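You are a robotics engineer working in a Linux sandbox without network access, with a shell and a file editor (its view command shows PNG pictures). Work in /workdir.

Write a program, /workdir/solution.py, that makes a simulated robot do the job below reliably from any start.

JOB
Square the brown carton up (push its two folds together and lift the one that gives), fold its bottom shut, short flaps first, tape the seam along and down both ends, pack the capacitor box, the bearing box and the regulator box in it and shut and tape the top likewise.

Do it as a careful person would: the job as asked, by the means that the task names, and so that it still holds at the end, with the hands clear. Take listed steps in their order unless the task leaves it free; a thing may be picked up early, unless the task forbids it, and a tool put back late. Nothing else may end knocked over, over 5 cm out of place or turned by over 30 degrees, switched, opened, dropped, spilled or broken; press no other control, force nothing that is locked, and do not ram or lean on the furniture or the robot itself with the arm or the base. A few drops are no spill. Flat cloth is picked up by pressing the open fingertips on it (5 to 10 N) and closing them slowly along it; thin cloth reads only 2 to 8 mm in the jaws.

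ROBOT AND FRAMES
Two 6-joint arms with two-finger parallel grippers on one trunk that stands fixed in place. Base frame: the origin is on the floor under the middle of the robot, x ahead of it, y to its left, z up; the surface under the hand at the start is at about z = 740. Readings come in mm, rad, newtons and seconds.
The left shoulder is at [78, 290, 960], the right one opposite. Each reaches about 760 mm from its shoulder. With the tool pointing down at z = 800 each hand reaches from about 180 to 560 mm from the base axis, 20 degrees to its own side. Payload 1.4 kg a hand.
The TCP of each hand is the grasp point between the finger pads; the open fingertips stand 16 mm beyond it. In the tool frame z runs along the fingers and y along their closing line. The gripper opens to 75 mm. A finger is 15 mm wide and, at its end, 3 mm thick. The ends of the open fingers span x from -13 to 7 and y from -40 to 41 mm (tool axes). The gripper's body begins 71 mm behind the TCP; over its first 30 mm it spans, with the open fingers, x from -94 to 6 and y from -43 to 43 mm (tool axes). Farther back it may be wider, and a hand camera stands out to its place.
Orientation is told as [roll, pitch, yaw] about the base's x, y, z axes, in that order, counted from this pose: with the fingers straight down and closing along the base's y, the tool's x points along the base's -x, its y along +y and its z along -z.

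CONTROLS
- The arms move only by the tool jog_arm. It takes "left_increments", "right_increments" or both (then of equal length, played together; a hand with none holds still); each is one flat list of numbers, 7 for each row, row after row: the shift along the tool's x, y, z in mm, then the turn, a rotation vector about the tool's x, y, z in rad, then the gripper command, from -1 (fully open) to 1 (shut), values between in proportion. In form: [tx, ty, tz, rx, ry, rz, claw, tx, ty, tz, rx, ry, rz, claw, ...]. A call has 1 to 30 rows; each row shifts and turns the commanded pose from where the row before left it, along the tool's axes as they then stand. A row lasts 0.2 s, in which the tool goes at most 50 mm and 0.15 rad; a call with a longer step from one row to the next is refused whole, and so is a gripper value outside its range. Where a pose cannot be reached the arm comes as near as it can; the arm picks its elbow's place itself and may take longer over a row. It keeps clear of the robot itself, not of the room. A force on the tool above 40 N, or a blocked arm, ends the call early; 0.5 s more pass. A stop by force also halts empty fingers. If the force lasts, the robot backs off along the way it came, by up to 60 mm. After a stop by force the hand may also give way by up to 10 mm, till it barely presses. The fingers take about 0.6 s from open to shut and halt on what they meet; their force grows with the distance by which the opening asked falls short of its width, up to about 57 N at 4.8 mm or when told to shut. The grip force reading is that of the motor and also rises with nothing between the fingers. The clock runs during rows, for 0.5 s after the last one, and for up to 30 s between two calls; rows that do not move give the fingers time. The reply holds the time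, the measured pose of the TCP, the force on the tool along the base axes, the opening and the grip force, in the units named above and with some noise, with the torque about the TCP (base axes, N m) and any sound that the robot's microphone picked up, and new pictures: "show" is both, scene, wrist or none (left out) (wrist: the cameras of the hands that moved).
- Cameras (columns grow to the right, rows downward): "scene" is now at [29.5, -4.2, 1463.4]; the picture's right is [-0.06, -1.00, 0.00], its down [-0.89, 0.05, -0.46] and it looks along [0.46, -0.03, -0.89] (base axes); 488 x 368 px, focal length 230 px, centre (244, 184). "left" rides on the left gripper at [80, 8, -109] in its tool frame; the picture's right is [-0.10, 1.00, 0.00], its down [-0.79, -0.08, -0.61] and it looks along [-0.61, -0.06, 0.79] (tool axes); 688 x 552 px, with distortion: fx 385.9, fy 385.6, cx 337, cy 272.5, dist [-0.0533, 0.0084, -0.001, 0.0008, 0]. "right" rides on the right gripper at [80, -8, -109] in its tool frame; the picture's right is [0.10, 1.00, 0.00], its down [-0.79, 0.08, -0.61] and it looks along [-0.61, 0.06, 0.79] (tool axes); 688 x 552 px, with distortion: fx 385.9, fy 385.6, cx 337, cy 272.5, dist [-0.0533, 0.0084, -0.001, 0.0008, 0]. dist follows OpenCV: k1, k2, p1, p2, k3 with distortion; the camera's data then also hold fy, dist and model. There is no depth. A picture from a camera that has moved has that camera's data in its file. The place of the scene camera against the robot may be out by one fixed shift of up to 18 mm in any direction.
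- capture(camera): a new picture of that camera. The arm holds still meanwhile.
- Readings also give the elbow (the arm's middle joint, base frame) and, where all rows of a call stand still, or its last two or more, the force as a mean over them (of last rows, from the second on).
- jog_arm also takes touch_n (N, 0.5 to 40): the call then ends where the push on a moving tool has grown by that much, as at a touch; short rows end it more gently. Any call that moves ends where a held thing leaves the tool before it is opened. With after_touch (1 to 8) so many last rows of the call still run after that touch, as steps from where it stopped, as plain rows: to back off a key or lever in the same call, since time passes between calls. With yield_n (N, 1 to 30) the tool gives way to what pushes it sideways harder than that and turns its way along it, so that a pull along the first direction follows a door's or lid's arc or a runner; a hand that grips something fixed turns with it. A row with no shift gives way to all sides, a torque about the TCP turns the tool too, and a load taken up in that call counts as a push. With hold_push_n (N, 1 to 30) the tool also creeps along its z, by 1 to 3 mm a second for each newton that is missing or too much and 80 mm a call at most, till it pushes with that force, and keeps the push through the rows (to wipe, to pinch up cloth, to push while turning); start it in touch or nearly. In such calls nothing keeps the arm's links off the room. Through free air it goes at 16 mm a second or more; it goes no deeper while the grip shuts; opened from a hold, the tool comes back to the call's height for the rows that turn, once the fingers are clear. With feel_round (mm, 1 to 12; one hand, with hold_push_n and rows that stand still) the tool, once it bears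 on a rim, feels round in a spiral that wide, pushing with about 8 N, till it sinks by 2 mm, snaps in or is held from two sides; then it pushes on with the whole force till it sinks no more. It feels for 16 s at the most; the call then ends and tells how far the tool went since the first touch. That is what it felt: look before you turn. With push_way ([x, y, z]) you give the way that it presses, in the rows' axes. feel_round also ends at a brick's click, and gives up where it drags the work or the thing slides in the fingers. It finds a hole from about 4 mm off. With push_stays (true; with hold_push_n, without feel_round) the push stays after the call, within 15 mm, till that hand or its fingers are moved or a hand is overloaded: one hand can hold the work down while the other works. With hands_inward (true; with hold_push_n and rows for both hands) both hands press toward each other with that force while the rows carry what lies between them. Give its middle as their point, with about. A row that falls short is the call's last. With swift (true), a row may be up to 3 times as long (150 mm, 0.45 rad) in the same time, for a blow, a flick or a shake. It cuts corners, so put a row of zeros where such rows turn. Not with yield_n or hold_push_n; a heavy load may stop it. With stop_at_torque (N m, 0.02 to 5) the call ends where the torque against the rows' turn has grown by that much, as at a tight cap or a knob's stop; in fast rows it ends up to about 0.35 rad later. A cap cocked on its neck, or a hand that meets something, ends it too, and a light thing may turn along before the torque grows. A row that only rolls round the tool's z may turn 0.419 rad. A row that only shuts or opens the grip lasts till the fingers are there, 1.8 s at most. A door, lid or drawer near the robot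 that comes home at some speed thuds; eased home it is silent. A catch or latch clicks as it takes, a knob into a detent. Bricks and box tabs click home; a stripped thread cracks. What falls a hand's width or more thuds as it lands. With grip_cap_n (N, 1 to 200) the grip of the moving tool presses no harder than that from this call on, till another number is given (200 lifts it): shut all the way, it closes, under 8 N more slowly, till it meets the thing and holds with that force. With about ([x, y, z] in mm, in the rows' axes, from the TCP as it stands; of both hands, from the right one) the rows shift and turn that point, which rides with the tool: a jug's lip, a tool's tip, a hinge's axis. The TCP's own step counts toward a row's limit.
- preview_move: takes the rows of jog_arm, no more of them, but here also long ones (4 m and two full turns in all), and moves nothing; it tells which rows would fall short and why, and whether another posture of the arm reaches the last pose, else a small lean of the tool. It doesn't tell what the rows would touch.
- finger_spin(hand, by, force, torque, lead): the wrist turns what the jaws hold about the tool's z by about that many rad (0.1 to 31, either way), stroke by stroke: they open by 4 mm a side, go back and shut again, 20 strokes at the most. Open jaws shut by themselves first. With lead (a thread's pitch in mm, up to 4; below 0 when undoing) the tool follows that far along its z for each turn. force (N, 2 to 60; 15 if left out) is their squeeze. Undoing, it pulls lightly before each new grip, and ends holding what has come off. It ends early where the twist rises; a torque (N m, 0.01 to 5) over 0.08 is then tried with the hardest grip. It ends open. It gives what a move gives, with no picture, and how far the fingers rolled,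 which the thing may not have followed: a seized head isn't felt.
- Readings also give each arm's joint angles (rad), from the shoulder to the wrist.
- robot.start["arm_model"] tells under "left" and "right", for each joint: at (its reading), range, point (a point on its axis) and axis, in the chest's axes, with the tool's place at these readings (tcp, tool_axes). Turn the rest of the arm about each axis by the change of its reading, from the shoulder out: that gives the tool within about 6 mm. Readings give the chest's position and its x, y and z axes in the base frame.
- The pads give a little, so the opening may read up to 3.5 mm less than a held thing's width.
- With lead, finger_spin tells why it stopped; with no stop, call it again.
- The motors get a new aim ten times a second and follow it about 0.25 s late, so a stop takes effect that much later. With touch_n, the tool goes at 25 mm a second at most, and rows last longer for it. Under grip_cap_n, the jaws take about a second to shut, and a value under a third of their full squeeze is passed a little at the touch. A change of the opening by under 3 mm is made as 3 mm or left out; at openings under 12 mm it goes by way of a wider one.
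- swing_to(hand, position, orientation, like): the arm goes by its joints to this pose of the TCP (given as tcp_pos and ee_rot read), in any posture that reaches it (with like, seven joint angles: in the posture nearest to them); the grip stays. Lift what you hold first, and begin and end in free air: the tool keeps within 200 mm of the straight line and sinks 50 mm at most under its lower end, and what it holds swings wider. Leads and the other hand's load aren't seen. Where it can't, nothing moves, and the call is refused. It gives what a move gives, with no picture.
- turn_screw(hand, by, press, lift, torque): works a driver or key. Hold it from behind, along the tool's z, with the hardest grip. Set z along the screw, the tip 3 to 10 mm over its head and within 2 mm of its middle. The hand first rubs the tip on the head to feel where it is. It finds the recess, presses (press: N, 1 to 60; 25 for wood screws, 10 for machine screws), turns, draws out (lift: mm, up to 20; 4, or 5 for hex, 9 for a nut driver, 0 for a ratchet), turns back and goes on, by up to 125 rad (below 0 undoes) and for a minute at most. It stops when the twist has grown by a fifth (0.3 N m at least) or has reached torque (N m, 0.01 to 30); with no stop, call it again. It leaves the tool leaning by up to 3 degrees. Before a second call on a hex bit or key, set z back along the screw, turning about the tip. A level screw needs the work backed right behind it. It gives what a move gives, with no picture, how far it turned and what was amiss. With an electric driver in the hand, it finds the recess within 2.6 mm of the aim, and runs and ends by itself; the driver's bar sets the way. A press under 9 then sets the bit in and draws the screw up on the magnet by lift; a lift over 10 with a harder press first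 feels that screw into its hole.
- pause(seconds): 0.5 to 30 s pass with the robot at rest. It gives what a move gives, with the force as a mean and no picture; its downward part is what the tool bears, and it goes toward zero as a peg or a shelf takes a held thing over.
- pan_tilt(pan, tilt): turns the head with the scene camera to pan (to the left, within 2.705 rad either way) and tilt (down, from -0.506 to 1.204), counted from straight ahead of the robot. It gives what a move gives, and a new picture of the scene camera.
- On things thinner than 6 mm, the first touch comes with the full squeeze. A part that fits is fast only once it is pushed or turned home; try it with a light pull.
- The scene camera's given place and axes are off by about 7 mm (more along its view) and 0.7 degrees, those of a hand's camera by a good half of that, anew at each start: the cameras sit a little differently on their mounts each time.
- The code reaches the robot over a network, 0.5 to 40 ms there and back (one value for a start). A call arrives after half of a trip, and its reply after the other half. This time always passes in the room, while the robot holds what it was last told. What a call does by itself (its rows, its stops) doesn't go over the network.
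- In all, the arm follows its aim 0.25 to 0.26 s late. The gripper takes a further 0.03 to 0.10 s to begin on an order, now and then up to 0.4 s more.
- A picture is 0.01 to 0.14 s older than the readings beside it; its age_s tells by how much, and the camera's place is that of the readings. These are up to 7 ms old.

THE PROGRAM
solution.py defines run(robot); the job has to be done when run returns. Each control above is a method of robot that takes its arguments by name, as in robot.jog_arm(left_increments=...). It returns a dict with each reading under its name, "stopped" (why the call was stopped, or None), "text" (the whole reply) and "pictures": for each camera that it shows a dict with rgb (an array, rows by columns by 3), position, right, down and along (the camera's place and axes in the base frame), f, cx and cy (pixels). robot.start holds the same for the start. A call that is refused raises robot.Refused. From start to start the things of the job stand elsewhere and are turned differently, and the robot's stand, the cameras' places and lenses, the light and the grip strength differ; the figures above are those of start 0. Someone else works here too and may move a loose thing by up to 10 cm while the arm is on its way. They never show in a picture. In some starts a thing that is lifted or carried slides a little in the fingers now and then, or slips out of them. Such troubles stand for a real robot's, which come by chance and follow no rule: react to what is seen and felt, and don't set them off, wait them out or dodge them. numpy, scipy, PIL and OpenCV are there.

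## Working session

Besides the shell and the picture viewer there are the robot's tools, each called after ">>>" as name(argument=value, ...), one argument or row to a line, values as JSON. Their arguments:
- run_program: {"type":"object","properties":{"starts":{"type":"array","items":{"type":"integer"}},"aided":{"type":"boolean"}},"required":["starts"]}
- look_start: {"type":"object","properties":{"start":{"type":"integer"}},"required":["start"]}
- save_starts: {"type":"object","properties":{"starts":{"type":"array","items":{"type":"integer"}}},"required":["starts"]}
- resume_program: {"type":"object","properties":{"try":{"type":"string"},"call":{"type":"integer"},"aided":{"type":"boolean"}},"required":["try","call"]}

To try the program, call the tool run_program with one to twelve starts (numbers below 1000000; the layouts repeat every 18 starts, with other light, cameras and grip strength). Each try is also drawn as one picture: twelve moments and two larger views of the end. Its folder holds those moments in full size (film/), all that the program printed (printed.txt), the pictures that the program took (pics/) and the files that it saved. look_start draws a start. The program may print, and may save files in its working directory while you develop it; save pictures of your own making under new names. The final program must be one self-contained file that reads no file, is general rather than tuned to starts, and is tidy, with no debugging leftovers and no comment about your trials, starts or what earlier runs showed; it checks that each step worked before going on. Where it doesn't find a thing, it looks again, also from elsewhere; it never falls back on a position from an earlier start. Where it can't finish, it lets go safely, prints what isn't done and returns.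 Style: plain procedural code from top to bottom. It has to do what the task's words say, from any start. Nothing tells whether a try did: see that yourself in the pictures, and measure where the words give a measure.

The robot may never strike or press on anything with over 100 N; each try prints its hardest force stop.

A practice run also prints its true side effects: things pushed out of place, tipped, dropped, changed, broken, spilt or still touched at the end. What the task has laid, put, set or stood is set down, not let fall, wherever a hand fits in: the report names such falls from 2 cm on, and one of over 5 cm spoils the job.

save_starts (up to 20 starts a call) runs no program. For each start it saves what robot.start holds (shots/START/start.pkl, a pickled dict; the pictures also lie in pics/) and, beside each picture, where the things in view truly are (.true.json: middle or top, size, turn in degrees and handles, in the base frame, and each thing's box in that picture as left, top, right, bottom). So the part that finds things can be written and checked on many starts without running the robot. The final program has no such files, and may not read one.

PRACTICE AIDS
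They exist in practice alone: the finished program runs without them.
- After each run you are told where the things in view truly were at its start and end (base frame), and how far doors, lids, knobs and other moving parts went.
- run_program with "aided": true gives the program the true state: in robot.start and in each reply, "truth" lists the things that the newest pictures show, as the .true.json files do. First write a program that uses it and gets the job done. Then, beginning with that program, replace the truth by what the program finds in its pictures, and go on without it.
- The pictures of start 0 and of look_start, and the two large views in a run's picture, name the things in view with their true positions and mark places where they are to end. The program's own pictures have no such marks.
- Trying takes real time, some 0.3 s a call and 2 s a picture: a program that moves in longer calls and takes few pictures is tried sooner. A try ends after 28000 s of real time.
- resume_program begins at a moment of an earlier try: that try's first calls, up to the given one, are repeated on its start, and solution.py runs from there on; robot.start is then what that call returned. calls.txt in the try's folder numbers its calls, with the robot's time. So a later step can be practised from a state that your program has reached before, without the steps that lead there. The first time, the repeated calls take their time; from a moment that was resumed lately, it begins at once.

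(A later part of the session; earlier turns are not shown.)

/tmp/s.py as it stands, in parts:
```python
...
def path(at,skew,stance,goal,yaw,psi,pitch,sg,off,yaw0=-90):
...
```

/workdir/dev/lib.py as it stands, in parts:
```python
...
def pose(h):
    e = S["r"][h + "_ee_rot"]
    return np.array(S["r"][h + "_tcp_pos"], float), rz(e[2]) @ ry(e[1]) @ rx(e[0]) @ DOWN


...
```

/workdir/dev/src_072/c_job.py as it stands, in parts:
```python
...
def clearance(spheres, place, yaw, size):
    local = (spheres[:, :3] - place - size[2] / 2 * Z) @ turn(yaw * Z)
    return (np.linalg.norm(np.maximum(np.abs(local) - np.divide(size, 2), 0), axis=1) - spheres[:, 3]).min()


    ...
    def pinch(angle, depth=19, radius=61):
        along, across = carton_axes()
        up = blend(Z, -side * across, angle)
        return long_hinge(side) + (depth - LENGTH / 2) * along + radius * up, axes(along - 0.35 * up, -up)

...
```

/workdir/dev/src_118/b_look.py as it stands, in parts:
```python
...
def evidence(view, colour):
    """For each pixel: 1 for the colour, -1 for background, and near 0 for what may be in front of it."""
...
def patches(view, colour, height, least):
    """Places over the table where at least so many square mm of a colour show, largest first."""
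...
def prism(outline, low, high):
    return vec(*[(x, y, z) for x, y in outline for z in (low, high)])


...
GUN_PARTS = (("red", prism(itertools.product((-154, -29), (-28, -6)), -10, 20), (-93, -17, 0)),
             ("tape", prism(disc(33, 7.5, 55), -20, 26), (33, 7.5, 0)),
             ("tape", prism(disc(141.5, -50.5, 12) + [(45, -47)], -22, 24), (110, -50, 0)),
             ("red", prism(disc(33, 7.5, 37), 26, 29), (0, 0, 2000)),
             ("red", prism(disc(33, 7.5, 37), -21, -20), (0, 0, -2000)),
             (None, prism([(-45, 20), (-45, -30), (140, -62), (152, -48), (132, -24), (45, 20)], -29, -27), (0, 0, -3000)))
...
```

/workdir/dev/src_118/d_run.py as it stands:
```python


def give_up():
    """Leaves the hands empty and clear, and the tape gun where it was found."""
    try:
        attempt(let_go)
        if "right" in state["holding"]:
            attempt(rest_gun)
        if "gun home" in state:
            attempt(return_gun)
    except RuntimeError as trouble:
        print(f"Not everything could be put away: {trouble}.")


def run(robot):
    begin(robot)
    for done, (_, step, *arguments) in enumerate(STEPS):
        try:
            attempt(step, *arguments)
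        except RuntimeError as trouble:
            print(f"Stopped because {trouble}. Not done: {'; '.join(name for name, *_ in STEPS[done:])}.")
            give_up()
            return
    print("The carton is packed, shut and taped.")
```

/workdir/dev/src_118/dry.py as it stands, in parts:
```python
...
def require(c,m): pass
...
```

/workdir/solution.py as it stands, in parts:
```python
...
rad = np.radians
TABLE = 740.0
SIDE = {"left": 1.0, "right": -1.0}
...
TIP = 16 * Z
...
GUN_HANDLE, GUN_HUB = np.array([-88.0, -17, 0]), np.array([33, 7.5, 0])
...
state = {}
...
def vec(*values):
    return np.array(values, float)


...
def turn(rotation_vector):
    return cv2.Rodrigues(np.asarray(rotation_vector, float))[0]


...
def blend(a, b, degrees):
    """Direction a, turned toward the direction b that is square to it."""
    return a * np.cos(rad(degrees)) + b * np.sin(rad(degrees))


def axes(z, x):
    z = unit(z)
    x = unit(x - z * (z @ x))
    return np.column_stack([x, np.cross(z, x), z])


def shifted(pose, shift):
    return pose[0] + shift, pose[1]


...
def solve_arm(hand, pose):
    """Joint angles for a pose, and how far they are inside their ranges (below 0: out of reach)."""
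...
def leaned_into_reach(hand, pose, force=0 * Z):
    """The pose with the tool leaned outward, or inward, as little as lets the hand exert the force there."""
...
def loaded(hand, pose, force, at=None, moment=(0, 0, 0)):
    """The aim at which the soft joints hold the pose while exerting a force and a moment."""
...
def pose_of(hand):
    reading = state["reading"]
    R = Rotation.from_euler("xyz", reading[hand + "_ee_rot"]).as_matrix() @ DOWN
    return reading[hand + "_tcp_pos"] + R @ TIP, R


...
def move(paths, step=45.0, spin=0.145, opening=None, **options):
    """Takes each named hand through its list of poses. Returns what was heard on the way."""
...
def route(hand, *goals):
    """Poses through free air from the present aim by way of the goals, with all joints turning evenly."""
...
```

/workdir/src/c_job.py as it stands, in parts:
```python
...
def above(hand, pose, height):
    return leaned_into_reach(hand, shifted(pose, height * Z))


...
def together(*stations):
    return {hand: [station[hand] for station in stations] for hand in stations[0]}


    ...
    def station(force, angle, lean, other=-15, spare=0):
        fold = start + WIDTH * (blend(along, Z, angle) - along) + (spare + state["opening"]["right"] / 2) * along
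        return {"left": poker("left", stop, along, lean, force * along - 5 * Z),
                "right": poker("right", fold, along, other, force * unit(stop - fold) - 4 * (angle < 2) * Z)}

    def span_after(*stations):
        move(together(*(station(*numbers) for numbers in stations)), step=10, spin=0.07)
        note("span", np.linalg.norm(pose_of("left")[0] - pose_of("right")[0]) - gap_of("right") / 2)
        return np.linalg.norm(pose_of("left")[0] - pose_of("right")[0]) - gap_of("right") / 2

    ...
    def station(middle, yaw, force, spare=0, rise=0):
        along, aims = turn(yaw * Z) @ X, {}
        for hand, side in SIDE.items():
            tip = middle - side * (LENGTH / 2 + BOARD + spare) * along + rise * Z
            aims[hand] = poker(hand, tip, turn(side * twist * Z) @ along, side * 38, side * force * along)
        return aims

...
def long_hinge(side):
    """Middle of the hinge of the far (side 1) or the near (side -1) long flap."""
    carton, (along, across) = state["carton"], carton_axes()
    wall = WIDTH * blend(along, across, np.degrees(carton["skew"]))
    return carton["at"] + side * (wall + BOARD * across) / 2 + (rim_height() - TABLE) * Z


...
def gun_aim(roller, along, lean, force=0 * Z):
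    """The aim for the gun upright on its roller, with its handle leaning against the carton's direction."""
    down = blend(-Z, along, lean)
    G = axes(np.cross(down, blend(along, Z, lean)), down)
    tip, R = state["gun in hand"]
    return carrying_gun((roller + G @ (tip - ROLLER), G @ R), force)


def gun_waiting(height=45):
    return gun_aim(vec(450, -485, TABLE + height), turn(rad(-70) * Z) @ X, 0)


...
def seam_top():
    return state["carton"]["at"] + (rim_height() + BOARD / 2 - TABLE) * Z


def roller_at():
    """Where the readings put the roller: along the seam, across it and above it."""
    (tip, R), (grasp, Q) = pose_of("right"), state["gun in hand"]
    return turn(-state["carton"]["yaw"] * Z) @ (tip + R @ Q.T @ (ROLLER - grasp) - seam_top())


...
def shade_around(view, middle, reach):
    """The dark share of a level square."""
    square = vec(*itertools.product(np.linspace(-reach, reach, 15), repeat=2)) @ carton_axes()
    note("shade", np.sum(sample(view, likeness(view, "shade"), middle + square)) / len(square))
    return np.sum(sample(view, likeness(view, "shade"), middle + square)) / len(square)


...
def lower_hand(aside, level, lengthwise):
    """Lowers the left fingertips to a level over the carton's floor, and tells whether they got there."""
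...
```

```bash
cd /workdir/src; cat b_look.py
```

```text
# ---------------------------------------------------------------- pictures

def view_of(camera, picture):
    """A picture without distortion or colour cast, its camera's corrected pose, and what the arms hide in it."""
    zoom = 2 if camera == "scene" else 1
    K = vec((picture["f"], 0, picture["cx"]), (0, picture.get("fy", picture["f"]), picture["cy"]), Z)
    rgb = cv2.undistort(picture["rgb"], K, vec(*picture.get("dist", [0] * 5)))
    rgb = cv2.GaussianBlur(cv2.resize(rgb.astype(np.float32), None, fx=zoom, fy=zoom), (0, 0), 0.8)
    shift, twist = state["mounts"].get(camera, np.zeros((2, 3)))
    R = np.column_stack([picture["right"], picture["down"], picture["along"]])
    view = {"place": picture["position"] + R @ shift, "axes": R @ turn(twist), "f": zoom * K[0, 0],
            "centre": zoom * (K[:2, 2] + 0.5) - 0.5, "hidden": np.zeros(rgb.shape[:2], np.uint8),
            "glare": rgb.max(2) > 240, "clutter": False, "evidence": {}}
    for hand in SIDE:
        spheres = arm_spheres(hand, solve_arm(hand, pose_of(hand))[0], gap_of(hand))
        depths = (spheres[:, :3] - view["place"]) @ view["axes"][:, 2]
        for spot, radius, depth in zip(project(view, spheres[:, :3]), spheres[:, 3] + 4 * zoom, depths):
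            if depth > radius + 45:
                cv2.circle(view["hidden"], spot.astype(int), int(view["f"] * radius / depth), 1, -1)
    cv2.fillConvexPoly(view["hidden"], project(view, SHOULDER_PLATE).astype(np.int32), int(camera == "scene"))
    if camera not in state["white"]:
        seen = sample(view, rgb, state["bare table"])[sample(view, view["hidden"], state["bare table"]) == 0]
        require(len(seen) > 8, f"the {camera} camera does not see the table")
        for _ in range(2):
            seen = seen[np.argsort(np.ptp(seen / np.median(seen, axis=0), axis=1))[:len(seen) * 2 // 3]]
        state["white"][camera] = np.median(seen, axis=0)
    view["rgb"] = rgb / state["white"][camera]
    view["hsv"] = cv2.cvtColor(view["rgb"], cv2.COLOR_RGB2HSV)
    return view


def look(camera, swing=0.0):
    if camera == "scene" and swing != state["head"]:
        ask("pan_tilt", pan=swing - 0.15, tilt=1.0)
        state["head"] = swing
    view = view_of(camera, ask("capture", camera=camera)["pictures"][camera])
    return dict(view, clutter=state["clutter"]) if camera == "scene" and not swing else view


def project(view, points):
    local = (points - view["place"]) @ view["axes"]
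    return view["centre"] + view["f"] * local[..., :2] / np.maximum(local[..., 2:], 20)


def point_at(view, pixel, height):
    ray = view["axes"] @ (*(pixel - view["centre"]) / view["f"], 1)
    return view["place"] + ray * (height - view["place"][2]) / min(ray[2], -0.01)


def sample(view, image, points):
    columns, rows = project(view, points).round().astype(int).T
    inside = (columns >= 0) & (rows >= 0) & (columns < image.shape[1]) & (rows < image.shape[0])
    return image[rows[inside], columns[inside]]


def likeness(view, colour):
    """How well each pixel matches a colour, from 0 to 1."""
    hue, saturation, value = cv2.split(view["hsv"])
    if colour == "shade":
        return np.clip(3 - 10 * value, 0, 1) * (1 - view["hidden"])
    middle, spread, least = COLOURS[colour]
    if colour in GLOSSY:
        saturation = saturation * np.maximum(value, 1) ** 2
    return (np.clip((spread - abs(wrapped(hue - middle, 360))) / 6 + 0.5, 0, 1)
            * np.clip((saturation - least) / 0.14 + 0.5, 0, 1) * (value > 0.12))


def evidence(view, colour):
    """For each pixel: 1 for the colour, -1 for background, and near 0 for what may be in front of it."""
    if colour not in view["evidence"]:
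        match = likeness(view, colour)
        _, saturation, value = cv2.split(view["hsv"])
        unclear = view["hidden"] | (value < 0.2) | (view["glare"] & (value > 1.15) & (colour in BOXES))
        against = np.where(unclear, 0.05, np.where(saturation > 0.33, 0.5, 1))

        # What is seen nearly level may stand beyond the table, and counts less.
        rays = (np.dstack(np.indices(match.shape)[::-1]) - view["centre"]) / view["f"]
        trust = np.where(rays @ view["axes"][2, :2] + view["axes"][2, 2] > -0.35, 0.3, 1)
        trust = np.where(view["clutter"] & (colour == "card"), 0, trust)
        view["evidence"][colour] = (match * trust - (1 - match) * against).astype(np.float32)
    return view["evidence"][colour]


def agreement(view, shape):
    """Draws a shape, a list of convex parts as (colour, corners) from back to front: evidence for it, and its area."""
    outlines = [project(view, corners) for _, corners in shape]
    spots, size = np.vstack(outlines), view["hidden"].shape[::-1]
    low, high = (np.clip(limit, 0, size).astype(int) for limit in (spots.min(0), spots.max(0) + 2))
    if (high <= low).any():
        return 0.0, 1
    canvas = np.zeros((high - low)[::-1], np.uint8)
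    colours = [None] + list({colour for colour, _ in shape if colour})
    for (colour, _), outline in zip(shape, outlines):
        cv2.fillConvexPoly(canvas, cv2.convexHull((16 * (outline - low)).astype(np.int32)), colours.index(colour), shift=4)
    window = np.s_[low[1]:high[1], low[0]:high[0]]
    return (sum(float(np.sum(evidence(view, colour)[window], where=canvas == i)) for i, colour in enumerate(colours) if colour),
            1 + cv2.countNonZero(canvas))


def fit(view, shape_of, guess, steps, stiffness=0.0):
    """Adjusts the numbers of a shape until it covers its colours: numbers, evidence, and evidence per pixel."""
    area = agreement(view, shape_of(vec(*guess)))[1]

    def cost(change):
        return np.sum(stiffness * change ** 2) - agreement(view, shape_of(guess + change * steps))[0] / area

    change = np.zeros(len(steps))
    for size in (1, -0.5, 0.25):
        simplex = change + size * np.eye(len(steps) + 1, len(steps), -1)
        change = minimize(cost, change, method="Nelder-Mead",
                          options={"initial_simplex": simplex, "xatol": 0.04, "fatol": 1, "maxfev": 60 * len(steps)}).x
    numbers = guess + change * steps
    total, area = agreement(view, shape_of(numbers))
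    return numbers, total, total / area


def best_fit(view, kinds, steps, stiffness=0.0):
    """Fits each (label, shape function, guesses) from its best guesses: the winner's label, numbers and evidence per pixel."""
    fits = [(label, *fit(view, shape_of, guess, steps, stiffness)) for label, shape_of, guesses in kinds
            for guess in sorted(guesses, key=lambda guess: -agreement(view, shape_of(vec(*guess)))[0])[:2]]
    label, numbers, _, share = max(fits, key=lambda result: result[2], default=(None, None, 0, 0))
    return label, numbers, share


def displacement(view, shape, pivot):
    """The small shift and turn about a pivot that bring a shape onto its picture, and the evidence per pixel."""
    def moved(numbers):
        return [(colour, pivot + numbers[:3] + (corners - pivot) @ turn(numbers[3:]).T) for colour, corners in shape]

    numbers, _, share = fit(view, moved, np.zeros(6), (7, 7, 7, 0.1, 0.1, 0.1), 0.006)
    return numbers[:3], turn(numbers[3:]), share


def inside_table(place):
    """How far a place is from the table's edge; below 0 it is off the table."""
    return cv2.pointPolygonTest(state["table"], (float(place[0]), float(place[1])), True)


def patches(view, colour, height, least):
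    """Places over the table where at least so many square mm of a colour show, largest first."""
    mask = cv2.morphologyEx((likeness(view, colour) > 0.5).astype(np.uint8), cv2.MORPH_CLOSE, np.ones((5, 5)))
    _, _, stats, middles = cv2.connectedComponentsWithStats(mask)
    places = []
    for i in 1 + np.argsort(-stats[1:, cv2.CC_STAT_AREA]):
        place = point_at(view, middles[i], height)
        area = stats[i, cv2.CC_STAT_AREA] * ((place - view["place"]) @ view["axes"][:, 2] / view["f"]) ** 2
        if area > least and inside_table(place) > (-120 if colour == "red" else 0):
            places.append(place)
    return places[:3]


# ---------------------------------------------------------------- shapes of the things

def prism(outline, low, high):
    return vec(*[(x, y, z) for x, y in outline for z in (low, high)])


def disc(x, y, radius):
    return [(x + radius * np.cos(angle), y + radius * np.sin(angle)) for angle in np.arange(20) * np.pi / 10]


def box_shape(name, size, numbers):
    x, y, yaw, floor = numbers
    corners = prism(itertools.product((-size[0] / 2, size[0] / 2), (-size[1] / 2, size[1] / 2)), 0, size[2])
    return [(name, corners @ turn(yaw * Z).T + (x, y, floor))]


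def fingertip_shape(pose, numbers):
    outlines = {"unchanged": ((-16, 6), (16, 6), (18, -42), (-52, -42)), "changed": ((-9, -4), (6, -4), (8, -42), (-39, -42))}
    return [(colour, pose[0] + (outline + numbers) @ pose[1][:, ::2].T) for colour, outline in outlines.items()]


def carton_shape(carton, numbers):
    x, y, yaw, skew = numbers
    along, across, _ = turn(yaw * Z).T
    lying = carton["stance"] == "lying"
    up, side = (-across, Z) if lying else (Z, across)
    slant, normal = np.cos(skew) * along + np.sin(skew) * side, np.sin(skew) * along - np.cos(skew) * side
    length, width = (LENGTH / 2 + BOARD * np.sin(skew)) * along, (WIDTH / 2 + BOARD * np.sin(skew)) * slant
    depth = (HEIGHT + (BOARD / 2 if carton["floor"] else FLAP)) * up
    rim = vec(x, y, TABLE) + (width + HEIGHT / 2 * up + 2 * BOARD * np.cos(skew) ** 2 * Z if lying else depth)
    shape = [("card", rim - depth + vec(length + width, length - width, width - length, -length - width))] * carton["floor"]
    for name, hinge, half, inward in (("near", rim - width, length, side), ("far", rim + width, length, -side),
                                      ("left", rim - length, width, normal), ("right", rim + length, width, -normal)):
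        for reach in (-depth, FLAP * blend(up, inward, carton["flaps"][name])):
            shape.append(("card", hinge + vec(half, -half, reach + half, reach - half)))
    return shape


def known_carton(**changes):
    carton = dict(state["carton"], **changes)
    return carton_shape(carton, (*carton["at"][:2], carton["yaw"], carton["skew"]))


# Colour, corners, and a point that ranks the part from back to front.
GUN_PARTS = (("red", prism(itertools.product((-154, -29), (-28, -6)), -10, 20), (-93, -17, 0)),
             ("tape", prism(disc(33, 7.5, 55), -20, 26), (33, 7.5, 0)),
             ("tape", prism(disc(141.5, -50.5, 12) + [(45, -47)], -22, 24), (110, -50, 0)),
             ("red", prism(disc(33, 7.5, 37), 26, 29), (0, 0, 2000)),
             ("red", prism(disc(33, 7.5, 37), -21, -20), (0, 0, -2000)),
             (None, prism([(-45, 20), (-45, -30), (140, -62), (152, -48), (132, -24), (45, 20)], -29, -27), (0, 0, -3000)))


def gun_shape(view, place, G):
    sight = G.T @ (place - view["place"])
    return [(colour, place + corners @ G.T) for colour, corners, _ in sorted(GUN_PARTS, key=lambda part: -sight @ part[2])]


def resting_gun(lie, numbers):
    """Place and axes of the gun when it touches the table."""
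    x, y, yaw = numbers
    return vec(x, y, TABLE - min((corners @ lie[2]).min() for _, corners, _ in GUN_PARTS)), turn(yaw * Z) @ lie


def resting_gun_shape(view, lie, numbers):
    return gun_shape(view, *resting_gun(lie, numbers))


# ---------------------------------------------------------------- finding the things

def find_table(view):
    grid = vec(*itertools.product(range(170, 720, 10), range(-900, 600, 10), [TABLE]))
    columns, rows = project(view, grid).astype(np.float32).T.reshape(2, 55, -1)
    _, saturation, value = cv2.split(view["hsv"])
    grey = (saturation < 0.13) & (abs(value - 0.95) < 0.3) & (view["hidden"] == 0)
    bare = cv2.morphologyEx(cv2.remap(grey.astype(np.uint8), columns, rows, cv2.INTER_NEAREST), cv2.MORPH_OPEN, np.ones((3, 3)))
    _, labels, stats, _ = cv2.connectedComponentsWithStats(bare)
    state["bare table"] = grid[((stats[labels, cv2.CC_STAT_AREA] > 400) & (labels > 0)).ravel()]
    require(len(state["bare table"]), "the table is not to be seen")
    state["table"] = cv2.convexHull(state["bare table"][:, :2].astype(np.float32))


def find_clutter(view):
    """Marks what is brown but is neither carton nor tape, such as the pictures on the leaflet."""
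    brown = (likeness(view, "card") > 0.4).astype(np.uint8)
    for _, corners in known_carton() + gun_shape(view, *state["gun"]):
        cv2.fillConvexPoly(brown, cv2.convexHull(project(view, corners).astype(np.int32)), 0)
    state["clutter"] = cv2.dilate(cv2.erode(brown, np.ones((5, 5))), np.ones((7, 7))) > 0


def calibrate_head_camera(before):
    """Shows the shut fingers to the head camera and corrects its pose till it sees them where they are read."""
    tips, pixels, doubts = [], [], []
    for stations in (((470, 190, -50), (470, -400, 30)), ((400, 20, -75), (400, -110, 70))):
        paths = {}
        for hand, (x, y, azimuth) in zip(SIDE, stations):
            tip, pointing = vec(x, y, TABLE + 130), blend(blend(X, Y, azimuth), -Z, 10)
            paths[hand] = route(hand, (tip, axes(pointing, SIDE[hand] * np.cross(tip - before["place"], pointing))))
        move(paths, opening=0)
        view = look("scene")
        change = np.clip(10 * abs(np.log((view["rgb"] + 0.05) / (before["rgb"] + 0.05))).max(2) - 3, -1, 1)
        view["evidence"].update(changed=change, unchanged=-change)
        for pose, doubt in zip(map(pose_of, SIDE), (2.2, 4.0)):
            guesses = itertools.product(range(-32, 33, 8), repeat=2)
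            _, shift, share = best_fit(view, [(None, partial(fingertip_shape, pose), guesses)], (4, 4))
            if share > 0.6:
                doubts.append([doubt])
                tips.append(pose[0])
                pixels.append(project(view, pose[0] + pose[1][:, ::2] @ shift))
    require(len(tips) > 1, "the head camera does not see the fingers")
    spread = vec([9], [0.008])

    def misfit(numbers):
        shift, twist = spread * numbers.reshape(2, 3)
        view = dict(before, place=before["place"] + before["axes"] @ shift, axes=before["axes"] @ turn(twist))
        return np.r_[((project(view, vec(*tips)) - pixels) / doubts).ravel(), numbers]

    state["mounts"]["scene"] = spread * least_squares(misfit, np.zeros(6), loss="soft_l1").x.reshape(2, 3)


def more_and_more_views(hand):
    """From the head, then with the free hands aside and the head turned, then from a hand held over the table."""
    yield look("scene")
    step_aside(*set(SIDE) - state["holding"])
    for swing in (0, 0.4, -0.4):
        yield look("scene", swing)
    for azimuth in (0, -30, -55, 40):
        move({hand: route(hand, raised(hand, SIDE[hand] * azimuth, 420))}, opening=75)
        yield look(hand)
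    step_aside(hand)


def search(thing, find, hand="left"):
    for view in more_and_more_views(hand):
        found = find(view)
        if found:
            return found
    raise RuntimeError(f"the {thing} is not to be seen")


def box_in(view, name):
    """Place, direction and size of a box. One that has fallen may lie on any of its sides."""
    a, b, c = BOXES[name]
    sizes = [(a, b, c)] + [(a, c, b), (b, c, a)] * (name in state["maybe fallen"])
    guesses = [(*place[:2], yaw, TABLE) for place in patches(view, name, TABLE + c / 2, 500) for yaw in rad(np.arange(0, 180, 20))]
    size, numbers, share = best_fit(view, [(size, partial(box_shape, name, size), guesses) for size in sizes],
                                    (6, 6, 0.2, 4), (0, 0, 0, 0.004))
    note("share", name, share) if share < 0.5 else None
    return (vec(*numbers[:2], TABLE), numbers[2], size) if share > 0.25 else None


def carton_in(view, **changes):
    """The carton's place, direction and skew."""
    carton, kinds = dict(state["carton"], **changes), []
    for skew in {carton["skew"], max(carton["skew"], rad(70))}:
        middle = np.vstack([corners for _, corners in carton_shape(carton, (0, 0, 0, skew))]).mean(0)
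        guesses = [(*(place - turn(yaw * Z) @ middle)[:2], yaw, skew) for place in patches(view, "card", middle[2], 12000)
                   for yaw in carton["yaw"] + rad(np.arange(-45, 46, 15))]
        if "at" in carton:
            guesses.append((*carton["at"][:2], carton["yaw"], skew))
        kinds.append((None, partial(carton_shape, carton), guesses))
    _, numbers, share = best_fit(view, kinds, (12, 12, 0.08, 0.1), (0, 0, 0, 0.001))
    return dict(at=vec(*numbers[:2], TABLE), yaw=numbers[2], skew=numbers[3]) if share > 0.3 else None


def gun_in(view):
    """Place and axes of the gun, on whichever side it rests. The tape on the carton does not count."""
    for _, corners in known_carton():
        cv2.fillConvexPoly(evidence(view, "tape"), cv2.convexHull(project(view, corners).astype(np.int32)), -0.1)
    kinds = []
    for lie in GUN_LIES:
        handle = resting_gun(lie, (0, 0, 0))[0] + lie @ GUN_HANDLE
        guesses = [(*(place - turn(yaw * Z) @ handle)[:2], yaw) for place in patches(view, "red", handle[2], 900)
                   for yaw in rad(np.arange(-180, 180, 10))]
        kinds.append((lie, partial(resting_gun_shape, view, lie), guesses))
    lie, numbers, share = best_fit(view, kinds, (8, 8, 0.1))
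    return resting_gun(lie, numbers) if share > 0.14 else None


def look_at_carton():
    state["carton"].update(search("carton", carton_in))


def confirm_carton():
    """With the hands close by, makes sure that the carton is still where it was seen."""
    view = look("scene")
    seen = carton_in(view)
    require(seen, "the carton was moved")
    (here, area), (there, _) = agreement(view, known_carton()), agreement(view, known_carton(**seen))
    require(np.linalg.norm(seen["at"] - state["carton"]["at"]) < 16 or there - here < 0.05 * area, "the carton was moved")


def offset_in(view, hand, thing, shape, limit, pivot=0 * Z):
    """The shift at the fingertips and the turn by which the camera of a hand sees a thing off its expected place.

    What the picture leaves open is put down to a turn about the pivot, which is counted from the fingertips.
    """
    shift, twist, share = displacement(view, shape, pose_of(hand)[0] + pivot)
    shift = shift + pivot - twist @ pivot
    note("offset", thing, hand, shift.round(), np.degrees(turn_between(np.eye(3), twist)).round(), share)
    require(share > (0.2 if hand in state["holding"] else 0.4) and np.linalg.norm(shift) < limit, f"the {thing} was moved")
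    return shift, twist


def carton_offset(hand, pivot=0 * Z):
    return offset_in(look(hand), hand, "carton", known_carton(), 35, pivot)


def edge_offset(view, edge, way):
    """The shift along a way from the expected edge of the card to where it ends; none against a brown background."""
    line = edge + np.arange(-35, 45)[:, None] * way
    beyond = np.argmax(np.r_[0, np.cumsum(sample(view, likeness(view, "card"), line) - 0.75)]) - 35
    note("edge", beyond)
    return beyond * way * (-25 < beyond < 38)


def locate_boxes():
    view = look("scene")
    state["boxes"] = {name: box_in(view, name) or search(name, partial(box_in, name=name))
                      for name in BOXES if name not in state["packed"]}


def sight_packed(names):
    """The corners of boxes, along and across the carton, as the left hand sees them from inside it."""
    view, outlines = look("left"), {}
    view["hsv"] = cv2.cvtColor(view["rgb"] / LIGHT_IN_CARTON, cv2.COLOR_RGB2HSV)
    for name in names:
        seen = box_in(view, name)
        require(seen and np.linalg.norm(seen[0] - state["carton"]["at"]) < 100, f"the {name} is not in the carton")
        (_, corners), = box_shape(name, seen[2], (*seen[0][:2], seen[1], TABLE))
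        outlines[name] = (corners - state["carton"]["at"]) @ turn(state["carton"]["yaw"] * Z)
    return outlines


def locate_gun():
    state["gun"] = search("tape gun", gun_in, "right")


def gun_offset():
    view = look("right")
    return offset_in(view, "right", "tape gun", gun_shape(view, *state["gun"]), 28)[0]


def survey():
    step_aside("left", "right")
    calibrate_head_camera(look("scene"))
    step_aside("left", "right")
    find_table(look("scene"))

    # A camera's first picture sets its white, so it has to show the bare table.
    for hand in SIDE:
        look(hand)
    look_at_carton()
    locate_gun()
    find_clutter(look("scene"))
    state["gun home"] = state["gun"][0], heading(state["gun"][1])
```

```bash
cd /workdir/src; cp ../solution.py /tmp/before_wrap.py; awk 'length>120 && !/^ *note\(/{print FILENAME":"FNR":"$0}' a_base.py b_look.py c_job.py d_run.py | cut -c1-60
```

```text
b_look.py:96:        cv2.fillConvexPoly(canvas, cv2.convexHu
b_look.py:98:    return (sum(float(np.sum(evidence(view, col
b_look.py:120:    """Fits each (label, shape function, guess
b_look.py:171:    outlines = {"unchanged": ((-16, 6), (16, 6
b_look.py:184:    shape = [("card", rim - depth + vec(length
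b_look.py:203:             (None, prism([(-45, 20), (-45, -3
b_look.py:208:    return [(colour, place + corners @ G.T) fo
b_look.py:228:    bare = cv2.morphologyEx(cv2.remap(grey.ast
b_look.py:297:    guesses = [(*place[:2], yaw, TABLE) for pl
b_look.py:309:        guesses = [(*(place - turn(yaw * Z) @ 
b_look.py:342:    require(np.linalg.norm(seen["at"] - state[
b_look.py:353:    require(share > (0.2 if hand in state["hol
c_job.py:78:    require(np.linalg.norm(shift) < 20 and pose_
c_job.py:111:        choices.append((3 * abs(np.sin(yaw)) + 
c_job.py:205:    span_after((6, 38, 30), (4, 45, 40), (3, 60
c_job.py:263:    move({hand: route(hand, station(*first, 0, 
c_job.py:266:    move(together(*(station(*numbers, 8) for nu
c_job.py:403:    move({"left": [loaded("left", pinch(angle),
c_job.py:461:    move({"right": [leaned_into_reach("right", 
c_job.py:504:    over, beside, *nudge = (leaned_into_reach("
c_job.py:505:                            for reach, height i
c_job.py:553:    spheres = np.array([(33 + 30 * np.cos(angle
c_job.py:567:            room = min((spheres[:, 2] - spheres
c_job.py:628:                                         push *
c_job.py:682:    near, far = (int(shade_around(view, tip + R
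c_job.py:684:    require(near + far == 0 and abs(vec(across,
c_job.py:817:        move({"right": [gun_aim(top + max(rolle
c_job.py:929:    require(any(lower_hand(aside + shift, level
c_job.py:1000:    state.update(aim={hand: pose_of(hand) for 
```

```bash
cd /workdir/src; ./sub b_look.py <<'E'
        cv2.fillConvexPoly(canvas, cv2.convexHull((16 * (outline - low)).astype(np.int32)), colours.index(colour), shift=4)
===>
        hull = cv2.convexHull((16 * (outline - low)).astype(np.int32))
        cv2.fillConvexPoly(canvas, hull, colours.index(colour), shift=4)
=====
    return (sum(float(np.sum(evidence(view, colour)[window], where=canvas == i)) for i, colour in enumerate(colours) if colour),
            1 + cv2.countNonZero(canvas))
===>
    total = sum(float(np.sum(evidence(view, colour)[window], where=canvas == i))
                for i, colour in enumerate(colours) if colour)
    return total, 1 + cv2.countNonZero(canvas)
=====
    """Fits each (label, shape function, guesses) from its best guesses: the winner's label, numbers and evidence per pixel."""
===>
    """Fits each (label, shape function, guesses): the winner's label, numbers and evidence per pixel."""
=====
    outlines = {"unchanged": ((-16, 6), (16, 6), (18, -42), (-52, -42)), "changed": ((-9, -4), (6, -4), (8, -42), (-39, -42))}
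===>
    outlines = {"unchanged": ((-16, 6), (16, 6), (18, -42), (-52, -42)),
                "changed": ((-9, -4), (6, -4), (8, -42), (-39, -42))}
=====
    shape = [("card", rim - depth + vec(length + width, length - width, width - length, -length - width))] * carton["floor"]
===>
    floor = rim - depth + vec(length + width, length - width, width - length, -length - width)
    shape = [("card", floor)] if carton["floor"] else []
=====
             (None, prism([(-45, 20), (-45, -30), (140, -62), (152, -48), (132, -24), (45, 20)], -29, -27), (0, 0, -3000)))
===>
             (None, prism([(-45, 20), (-45, -30), (140, -62), (152, -48), (132, -24), (45, 20)], -29, -27),
              (0, 0, -3000)))
=====
    return [(colour, place + corners @ G.T) for colour, corners, _ in sorted(GUN_PARTS, key=lambda part: -sight @ part[2])]
===>
    parts = sorted(GUN_PARTS, key=lambda part: -sight @ part[2])
    return [(colour, place + corners @ G.T) for colour, corners, _ in parts]
=====
    bare = cv2.morphologyEx(cv2.remap(grey.astype(np.uint8), columns, rows, cv2.INTER_NEAREST), cv2.MORPH_OPEN, np.ones((3, 3)))
===>
    from_above = cv2.remap(grey.astype(np.uint8), columns, rows, cv2.INTER_NEAREST)
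    bare = cv2.morphologyEx(from_above, cv2.MORPH_OPEN, np.ones((3, 3)))
=====
    guesses = [(*place[:2], yaw, TABLE) for place in patches(view, name, TABLE + c / 2, 500) for yaw in rad(np.arange(0, 180, 20))]
===>
    guesses = [(*place[:2], yaw, TABLE) for place in patches(view, name, TABLE + c / 2, 500)
               for yaw in rad(np.arange(0, 180, 20))]
=====
        guesses = [(*(place - turn(yaw * Z) @ middle)[:2], yaw, skew) for place in patches(view, "card", middle[2], 12000)
===>
        guesses = [(*(place - turn(yaw * Z) @ middle)[:2], yaw, skew)
                   for place in patches(view, "card", middle[2], 12000)
=====
    require(np.linalg.norm(seen["at"] - state["carton"]["at"]) < 16 or there - here < 0.05 * area, "the carton was moved")
===>
    shift = np.linalg.norm(seen["at"] - state["carton"]["at"])
    require(shift < 16 or there - here < 0.05 * area, "the carton was moved")
=====
    require(share > (0.2 if hand in state["holding"] else 0.4) and np.linalg.norm(shift) < limit, f"the {thing} was moved")
===>
    least = 0.2 if hand in state["holding"] else 0.4
    require(share > least and np.linalg.norm(shift) < limit, f"the {thing} was moved")
E
./sub c_job.py <<'E'
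    require(np.linalg.norm(shift) < 20 and pose_of("left")[0][2] < pose[0][2] + 9, f"the {name} is not between the fingers")
===>
    require(np.linalg.norm(shift) < 20 and pose_of("left")[0][2] < pose[0][2] + 9,
            f"the {name} is not between the fingers")
=====
        choices.append((3 * abs(np.sin(yaw)) + 0.3 * abs(solve_arm("left", pose)[0] - now).max() - 10 * fits, yaw, pose))
===>
        travel = abs(solve_arm("left", pose)[0] - now).max()
        choices.append((3 * abs(np.sin(yaw)) + 0.3 * travel - 10 * fits, yaw, pose))
=====
    span_after((6, 38, 30), (4, 45, 40), (3, 60, 50), (2, 75, 62), (3, 90, 62), (3, 105, 62), (3, 120, 62), (3, 132, 62))
===>
    span_after((6, 38, 30), (4, 45, 40), (3, 60, 50), (2, 75, 62), *((3, angle, 62) for angle in (90, 105, 120, 132)))
=====
    move({hand: route(hand, station(*first, 0, 45, 90)[hand], station(*first, 0, 25)[hand]) for hand in SIDE}, opening=0)
===>
    over, beside = station(*first, 0, 45, 90), station(*first, 0, 25)
    move({hand: route(hand, over[hand], beside[hand]) for hand in SIDE}, opening=0)
=====
    move(together(*(station(*numbers, 8) for numbers in path), station(*last, 0), station(*last, 0, 25)), step=step, spin=0.1)
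===>
    move(together(*(station(*numbers, 8) for numbers in path), station(*last, 0), station(*last, 0, 25)),
         step=step, spin=0.1)
=====
    move({"left": [loaded("left", pinch(angle), -7 * Z, long_hinge(side) - 30 * along, side * min(angle / 40, 0.35) * along)
===>
    bearing = long_hinge(side) - 30 * along
    move({"left": [loaded("left", pinch(angle), -7 * Z, bearing, side * min(angle / 40, 0.35) * along)
=====
    move({"right": [leaned_into_reach("right", shifted(path[-1], height * Z - 40 * path[-1][1][:, 2])) for height in (10, 80)]})
===>
    back = shifted(path[-1], -40 * path[-1][1][:, 2])
    move({"right": [above("right", back, height) for height in (10, 80)]})
=====
    over, beside, *nudge = (leaned_into_reach("right", (hub + reach * way + height * Z, axes(0.6 * way + 0.4 * out - Z, -out)))
                            for reach, height in ((-70, 150), (-60, 28 - lower), (-28, 30 - lower), (42, 62 - lower), (0, 150)))
===>
    R = axes(0.6 * way + 0.4 * out - Z, -out)
    stations = (-70, 150), (-60, 28 - lower), (-28, 30 - lower), (42, 62 - lower), (0, 150)
    over, beside, *nudge = (above("right", (hub + reach * way, R), height) for reach, height in stations)
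=====
    spheres = np.array([(33 + 30 * np.cos(angle), 7.5 + 30 * np.sin(angle), 0, 30) for angle in np.arange(8) * np.pi / 4]
===>
    spheres = np.array([(*GUN_HUB + 30 * blend(X, Y, angle), 30) for angle in range(0, 360, 45)]
=====
            room = min((spheres[:, 2] - spheres[:, 3]).min() - TABLE + 5, clearance(spheres, carton["at"], carton["yaw"], bulk))
===>
            lowest = (spheres[:, 2] - spheres[:, 3]).min()
            room = min(lowest - TABLE + 5, clearance(spheres, carton["at"], carton["yaw"], bulk))
=====
        heard += move({"right": [gun_aim(seam_top() + frame @ (state["steering"] + (place, 0, height)), along, lean,
                                         push * along - press * Z) for place, height, lean, push, press in way]}, step=10)
===>
        aims = [gun_aim(seam_top() + frame @ (state["steering"] + (place, 0, height)), along, lean,
                        push * along - press * Z) for place, height, lean, push, press in way]
        heard += move({"right": aims}, step=10)
=====
    near, far = (int(shade_around(view, tip + R @ TIP - 25 * along + 35 * side * across, 20) > 0.08) for side in (-1, 1))
===>
    middle = tip + R @ TIP - 25 * along
    near, far = (int(shade_around(view, middle + 35 * side * across, 20) > 0.08) for side in (-1, 1))
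=====
    require(near + far == 0 and abs(vec(across, Z) @ (tip - carton["at"] - spot)).max() < 15, "the long flaps did not shut")
===>
    off = abs(vec(across, Z) @ (tip - carton["at"] - spot)).max()
    require(near + far == 0 and off < 15, "the long flaps did not shut")
=====
        move({"right": [gun_aim(top + max(roller_at()[0], 0) * along + 60 * Z, along, 10), gun_waiting(top[2] + 60 - TABLE)]})
===>
        over = gun_aim(top + max(roller_at()[0], 0) * along + 60 * Z, along, 10)
        move({"right": [over, gun_waiting(top[2] + 60 - TABLE)]})
=====
    require(any(lower_hand(aside + shift, level, 6) for shift in (0, 6, -6, 12, -12)), f"the {name} finds no room in the carton")
===>
    require(any(lower_hand(aside + shift, level, 6) for shift in (0, 6, -6, 12, -12)),
            f"the {name} finds no room in the carton")
=====
    state.update(aim={hand: pose_of(hand) for hand in SIDE}, opening={hand: 75.0 for hand in SIDE}, holding=set(), astray=set())
    state.update(head=None, mounts={}, white={}, clutter=False)
===>
    state.update(aim={hand: pose_of(hand) for hand in SIDE}, opening=dict.fromkeys(SIDE, 75.0))
    state.update(holding=set(), astray=set(), head=None, mounts={}, white={}, clutter=False)
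E
./mkfinal; awk 'length>120' ../solution.py; cat mk; cat dry.py | head -30
```

```text
 1765 10851 82447 ../solution.py
#!/bin/bash
# ./mk [count] [run call]...
cd /workdir/src
C=${1:-99}; shift; R=""
while [ -n "$1" ]; do n=${1/./_start}; R="$R('$n',$2),"; shift 2; done
(cat a_base.py b_look.py c_job.py devwrap.py $EXTRA; echo "RESUME=[$R]; COUNT=$C") > ../solution.py
[ -z "$NODRY" ] && python3 dry.py $V
"""kinematic dry run of solution.py: reach margins, gaps between arms, to the pole, table, leaflet and the carton"""
import os,pickle,sys,json,numpy as np
os.makedirs('/tmp/dry',exist_ok=True); os.chdir('/tmp/dry')
exec(compile(open('/workdir/solution.py').read(),'/workdir/solution.py','exec'))
DEV['dry']=True
def look(*a): return {'place':vec(30,0,1463)}
def calibrate_head_camera(v): pass
def find_table(v): state['table']=np.float32([[(260,-700)],[(710,-700)],[(710,340)],[(260,340)]])
def carton_in(v,*s,**k): return dict(skew=np.pi/2)
def look_at_carton(*s):
    c=state['carton']
    if 'at' not in c: c.update(true_state(DEV['all']))
    fr=sys._getframe(1); L=fr.f_locals
    if fr.f_code.co_name=='square_up' and 'along' in L: c['skew']=rad(62)
    if fr.f_code.co_name=='stand_up' and 'along' in L: c.update(stance=L['stance'],at=L['goal'],yaw=L['yaw'])
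    if fr.f_code.co_name=='slide_carton' and 'at' in L: c.update(L['site'])

def confirm_carton(): pass
def find_clutter(v): pass
def edge_offset(*a): return 0*Z
def box_in(v,n,*a): return state['boxes'].get(n)
def locate_boxes():
    if 'boxes' not in state: state['boxes']={n:(vec(*DEV['all'][n]['centre'][:2],TABLE),rad(DEV['all'][n]['yaw']),BOXES[n]) for n in BOXES}
def locate_gun(): state.setdefault('gun',(vec(450,-600,769),turn(rad(8)*Z)))
def gun_offset(): return 0*Z
_shift=shift_gun
def shift_gun(p,y): _shift(p,y); state['gun']=p,turn(y*Z)
def displacement(*a): return 0*Z,np.eye(3),1
def tape_shown(): return 1
def shade_around(v,m,r): return r>30
```

```bash
cd /workdir/src; ./mk 2>&1 | tail -8 | cut -c1-200; ./mkfinal; cp -r /workdir/src /workdir/dev/src_119
```

```text
tape the bottom/inv {'reach': (1, 188, 'right[ 0.9  0.9  2.9 -1.5  2.3 -1.1]'), 'pole': (-18, 188, 'right'), 'arms': (-2, 191, '(54, 85)')}
lay the tape gun down after the bottom/inv {'guncarton': (19, 213, 'right')}
slide the carton back after the bottom/inv {'reach': (4, 221, 'right[-0.2  0.8  1.1  1.5  1.  -0.9]')}
stand the carton upright/lyi {'pole': (15, 228, 'right')}
fold the far long flap of the top/upr {'table': (11, 396, 'left')}
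tape the top/upr {'reach': (1, 479, 'right[ 0.   0.7  2.9 -1.5  1.3 -0.9]'), 'pole': (-18, 458, 'right'), 'table': (-72, 472, 'right'), 'leaf': (-3, 484, 'gun'), 'arms': (9, 468, '(33, 49)')}
lay the tape gun down after the top/upr {'guncarton': (30, 497, 'right')}
dry end 513 calls 904 s 
 1765 10851 82447 ../solution.py
```

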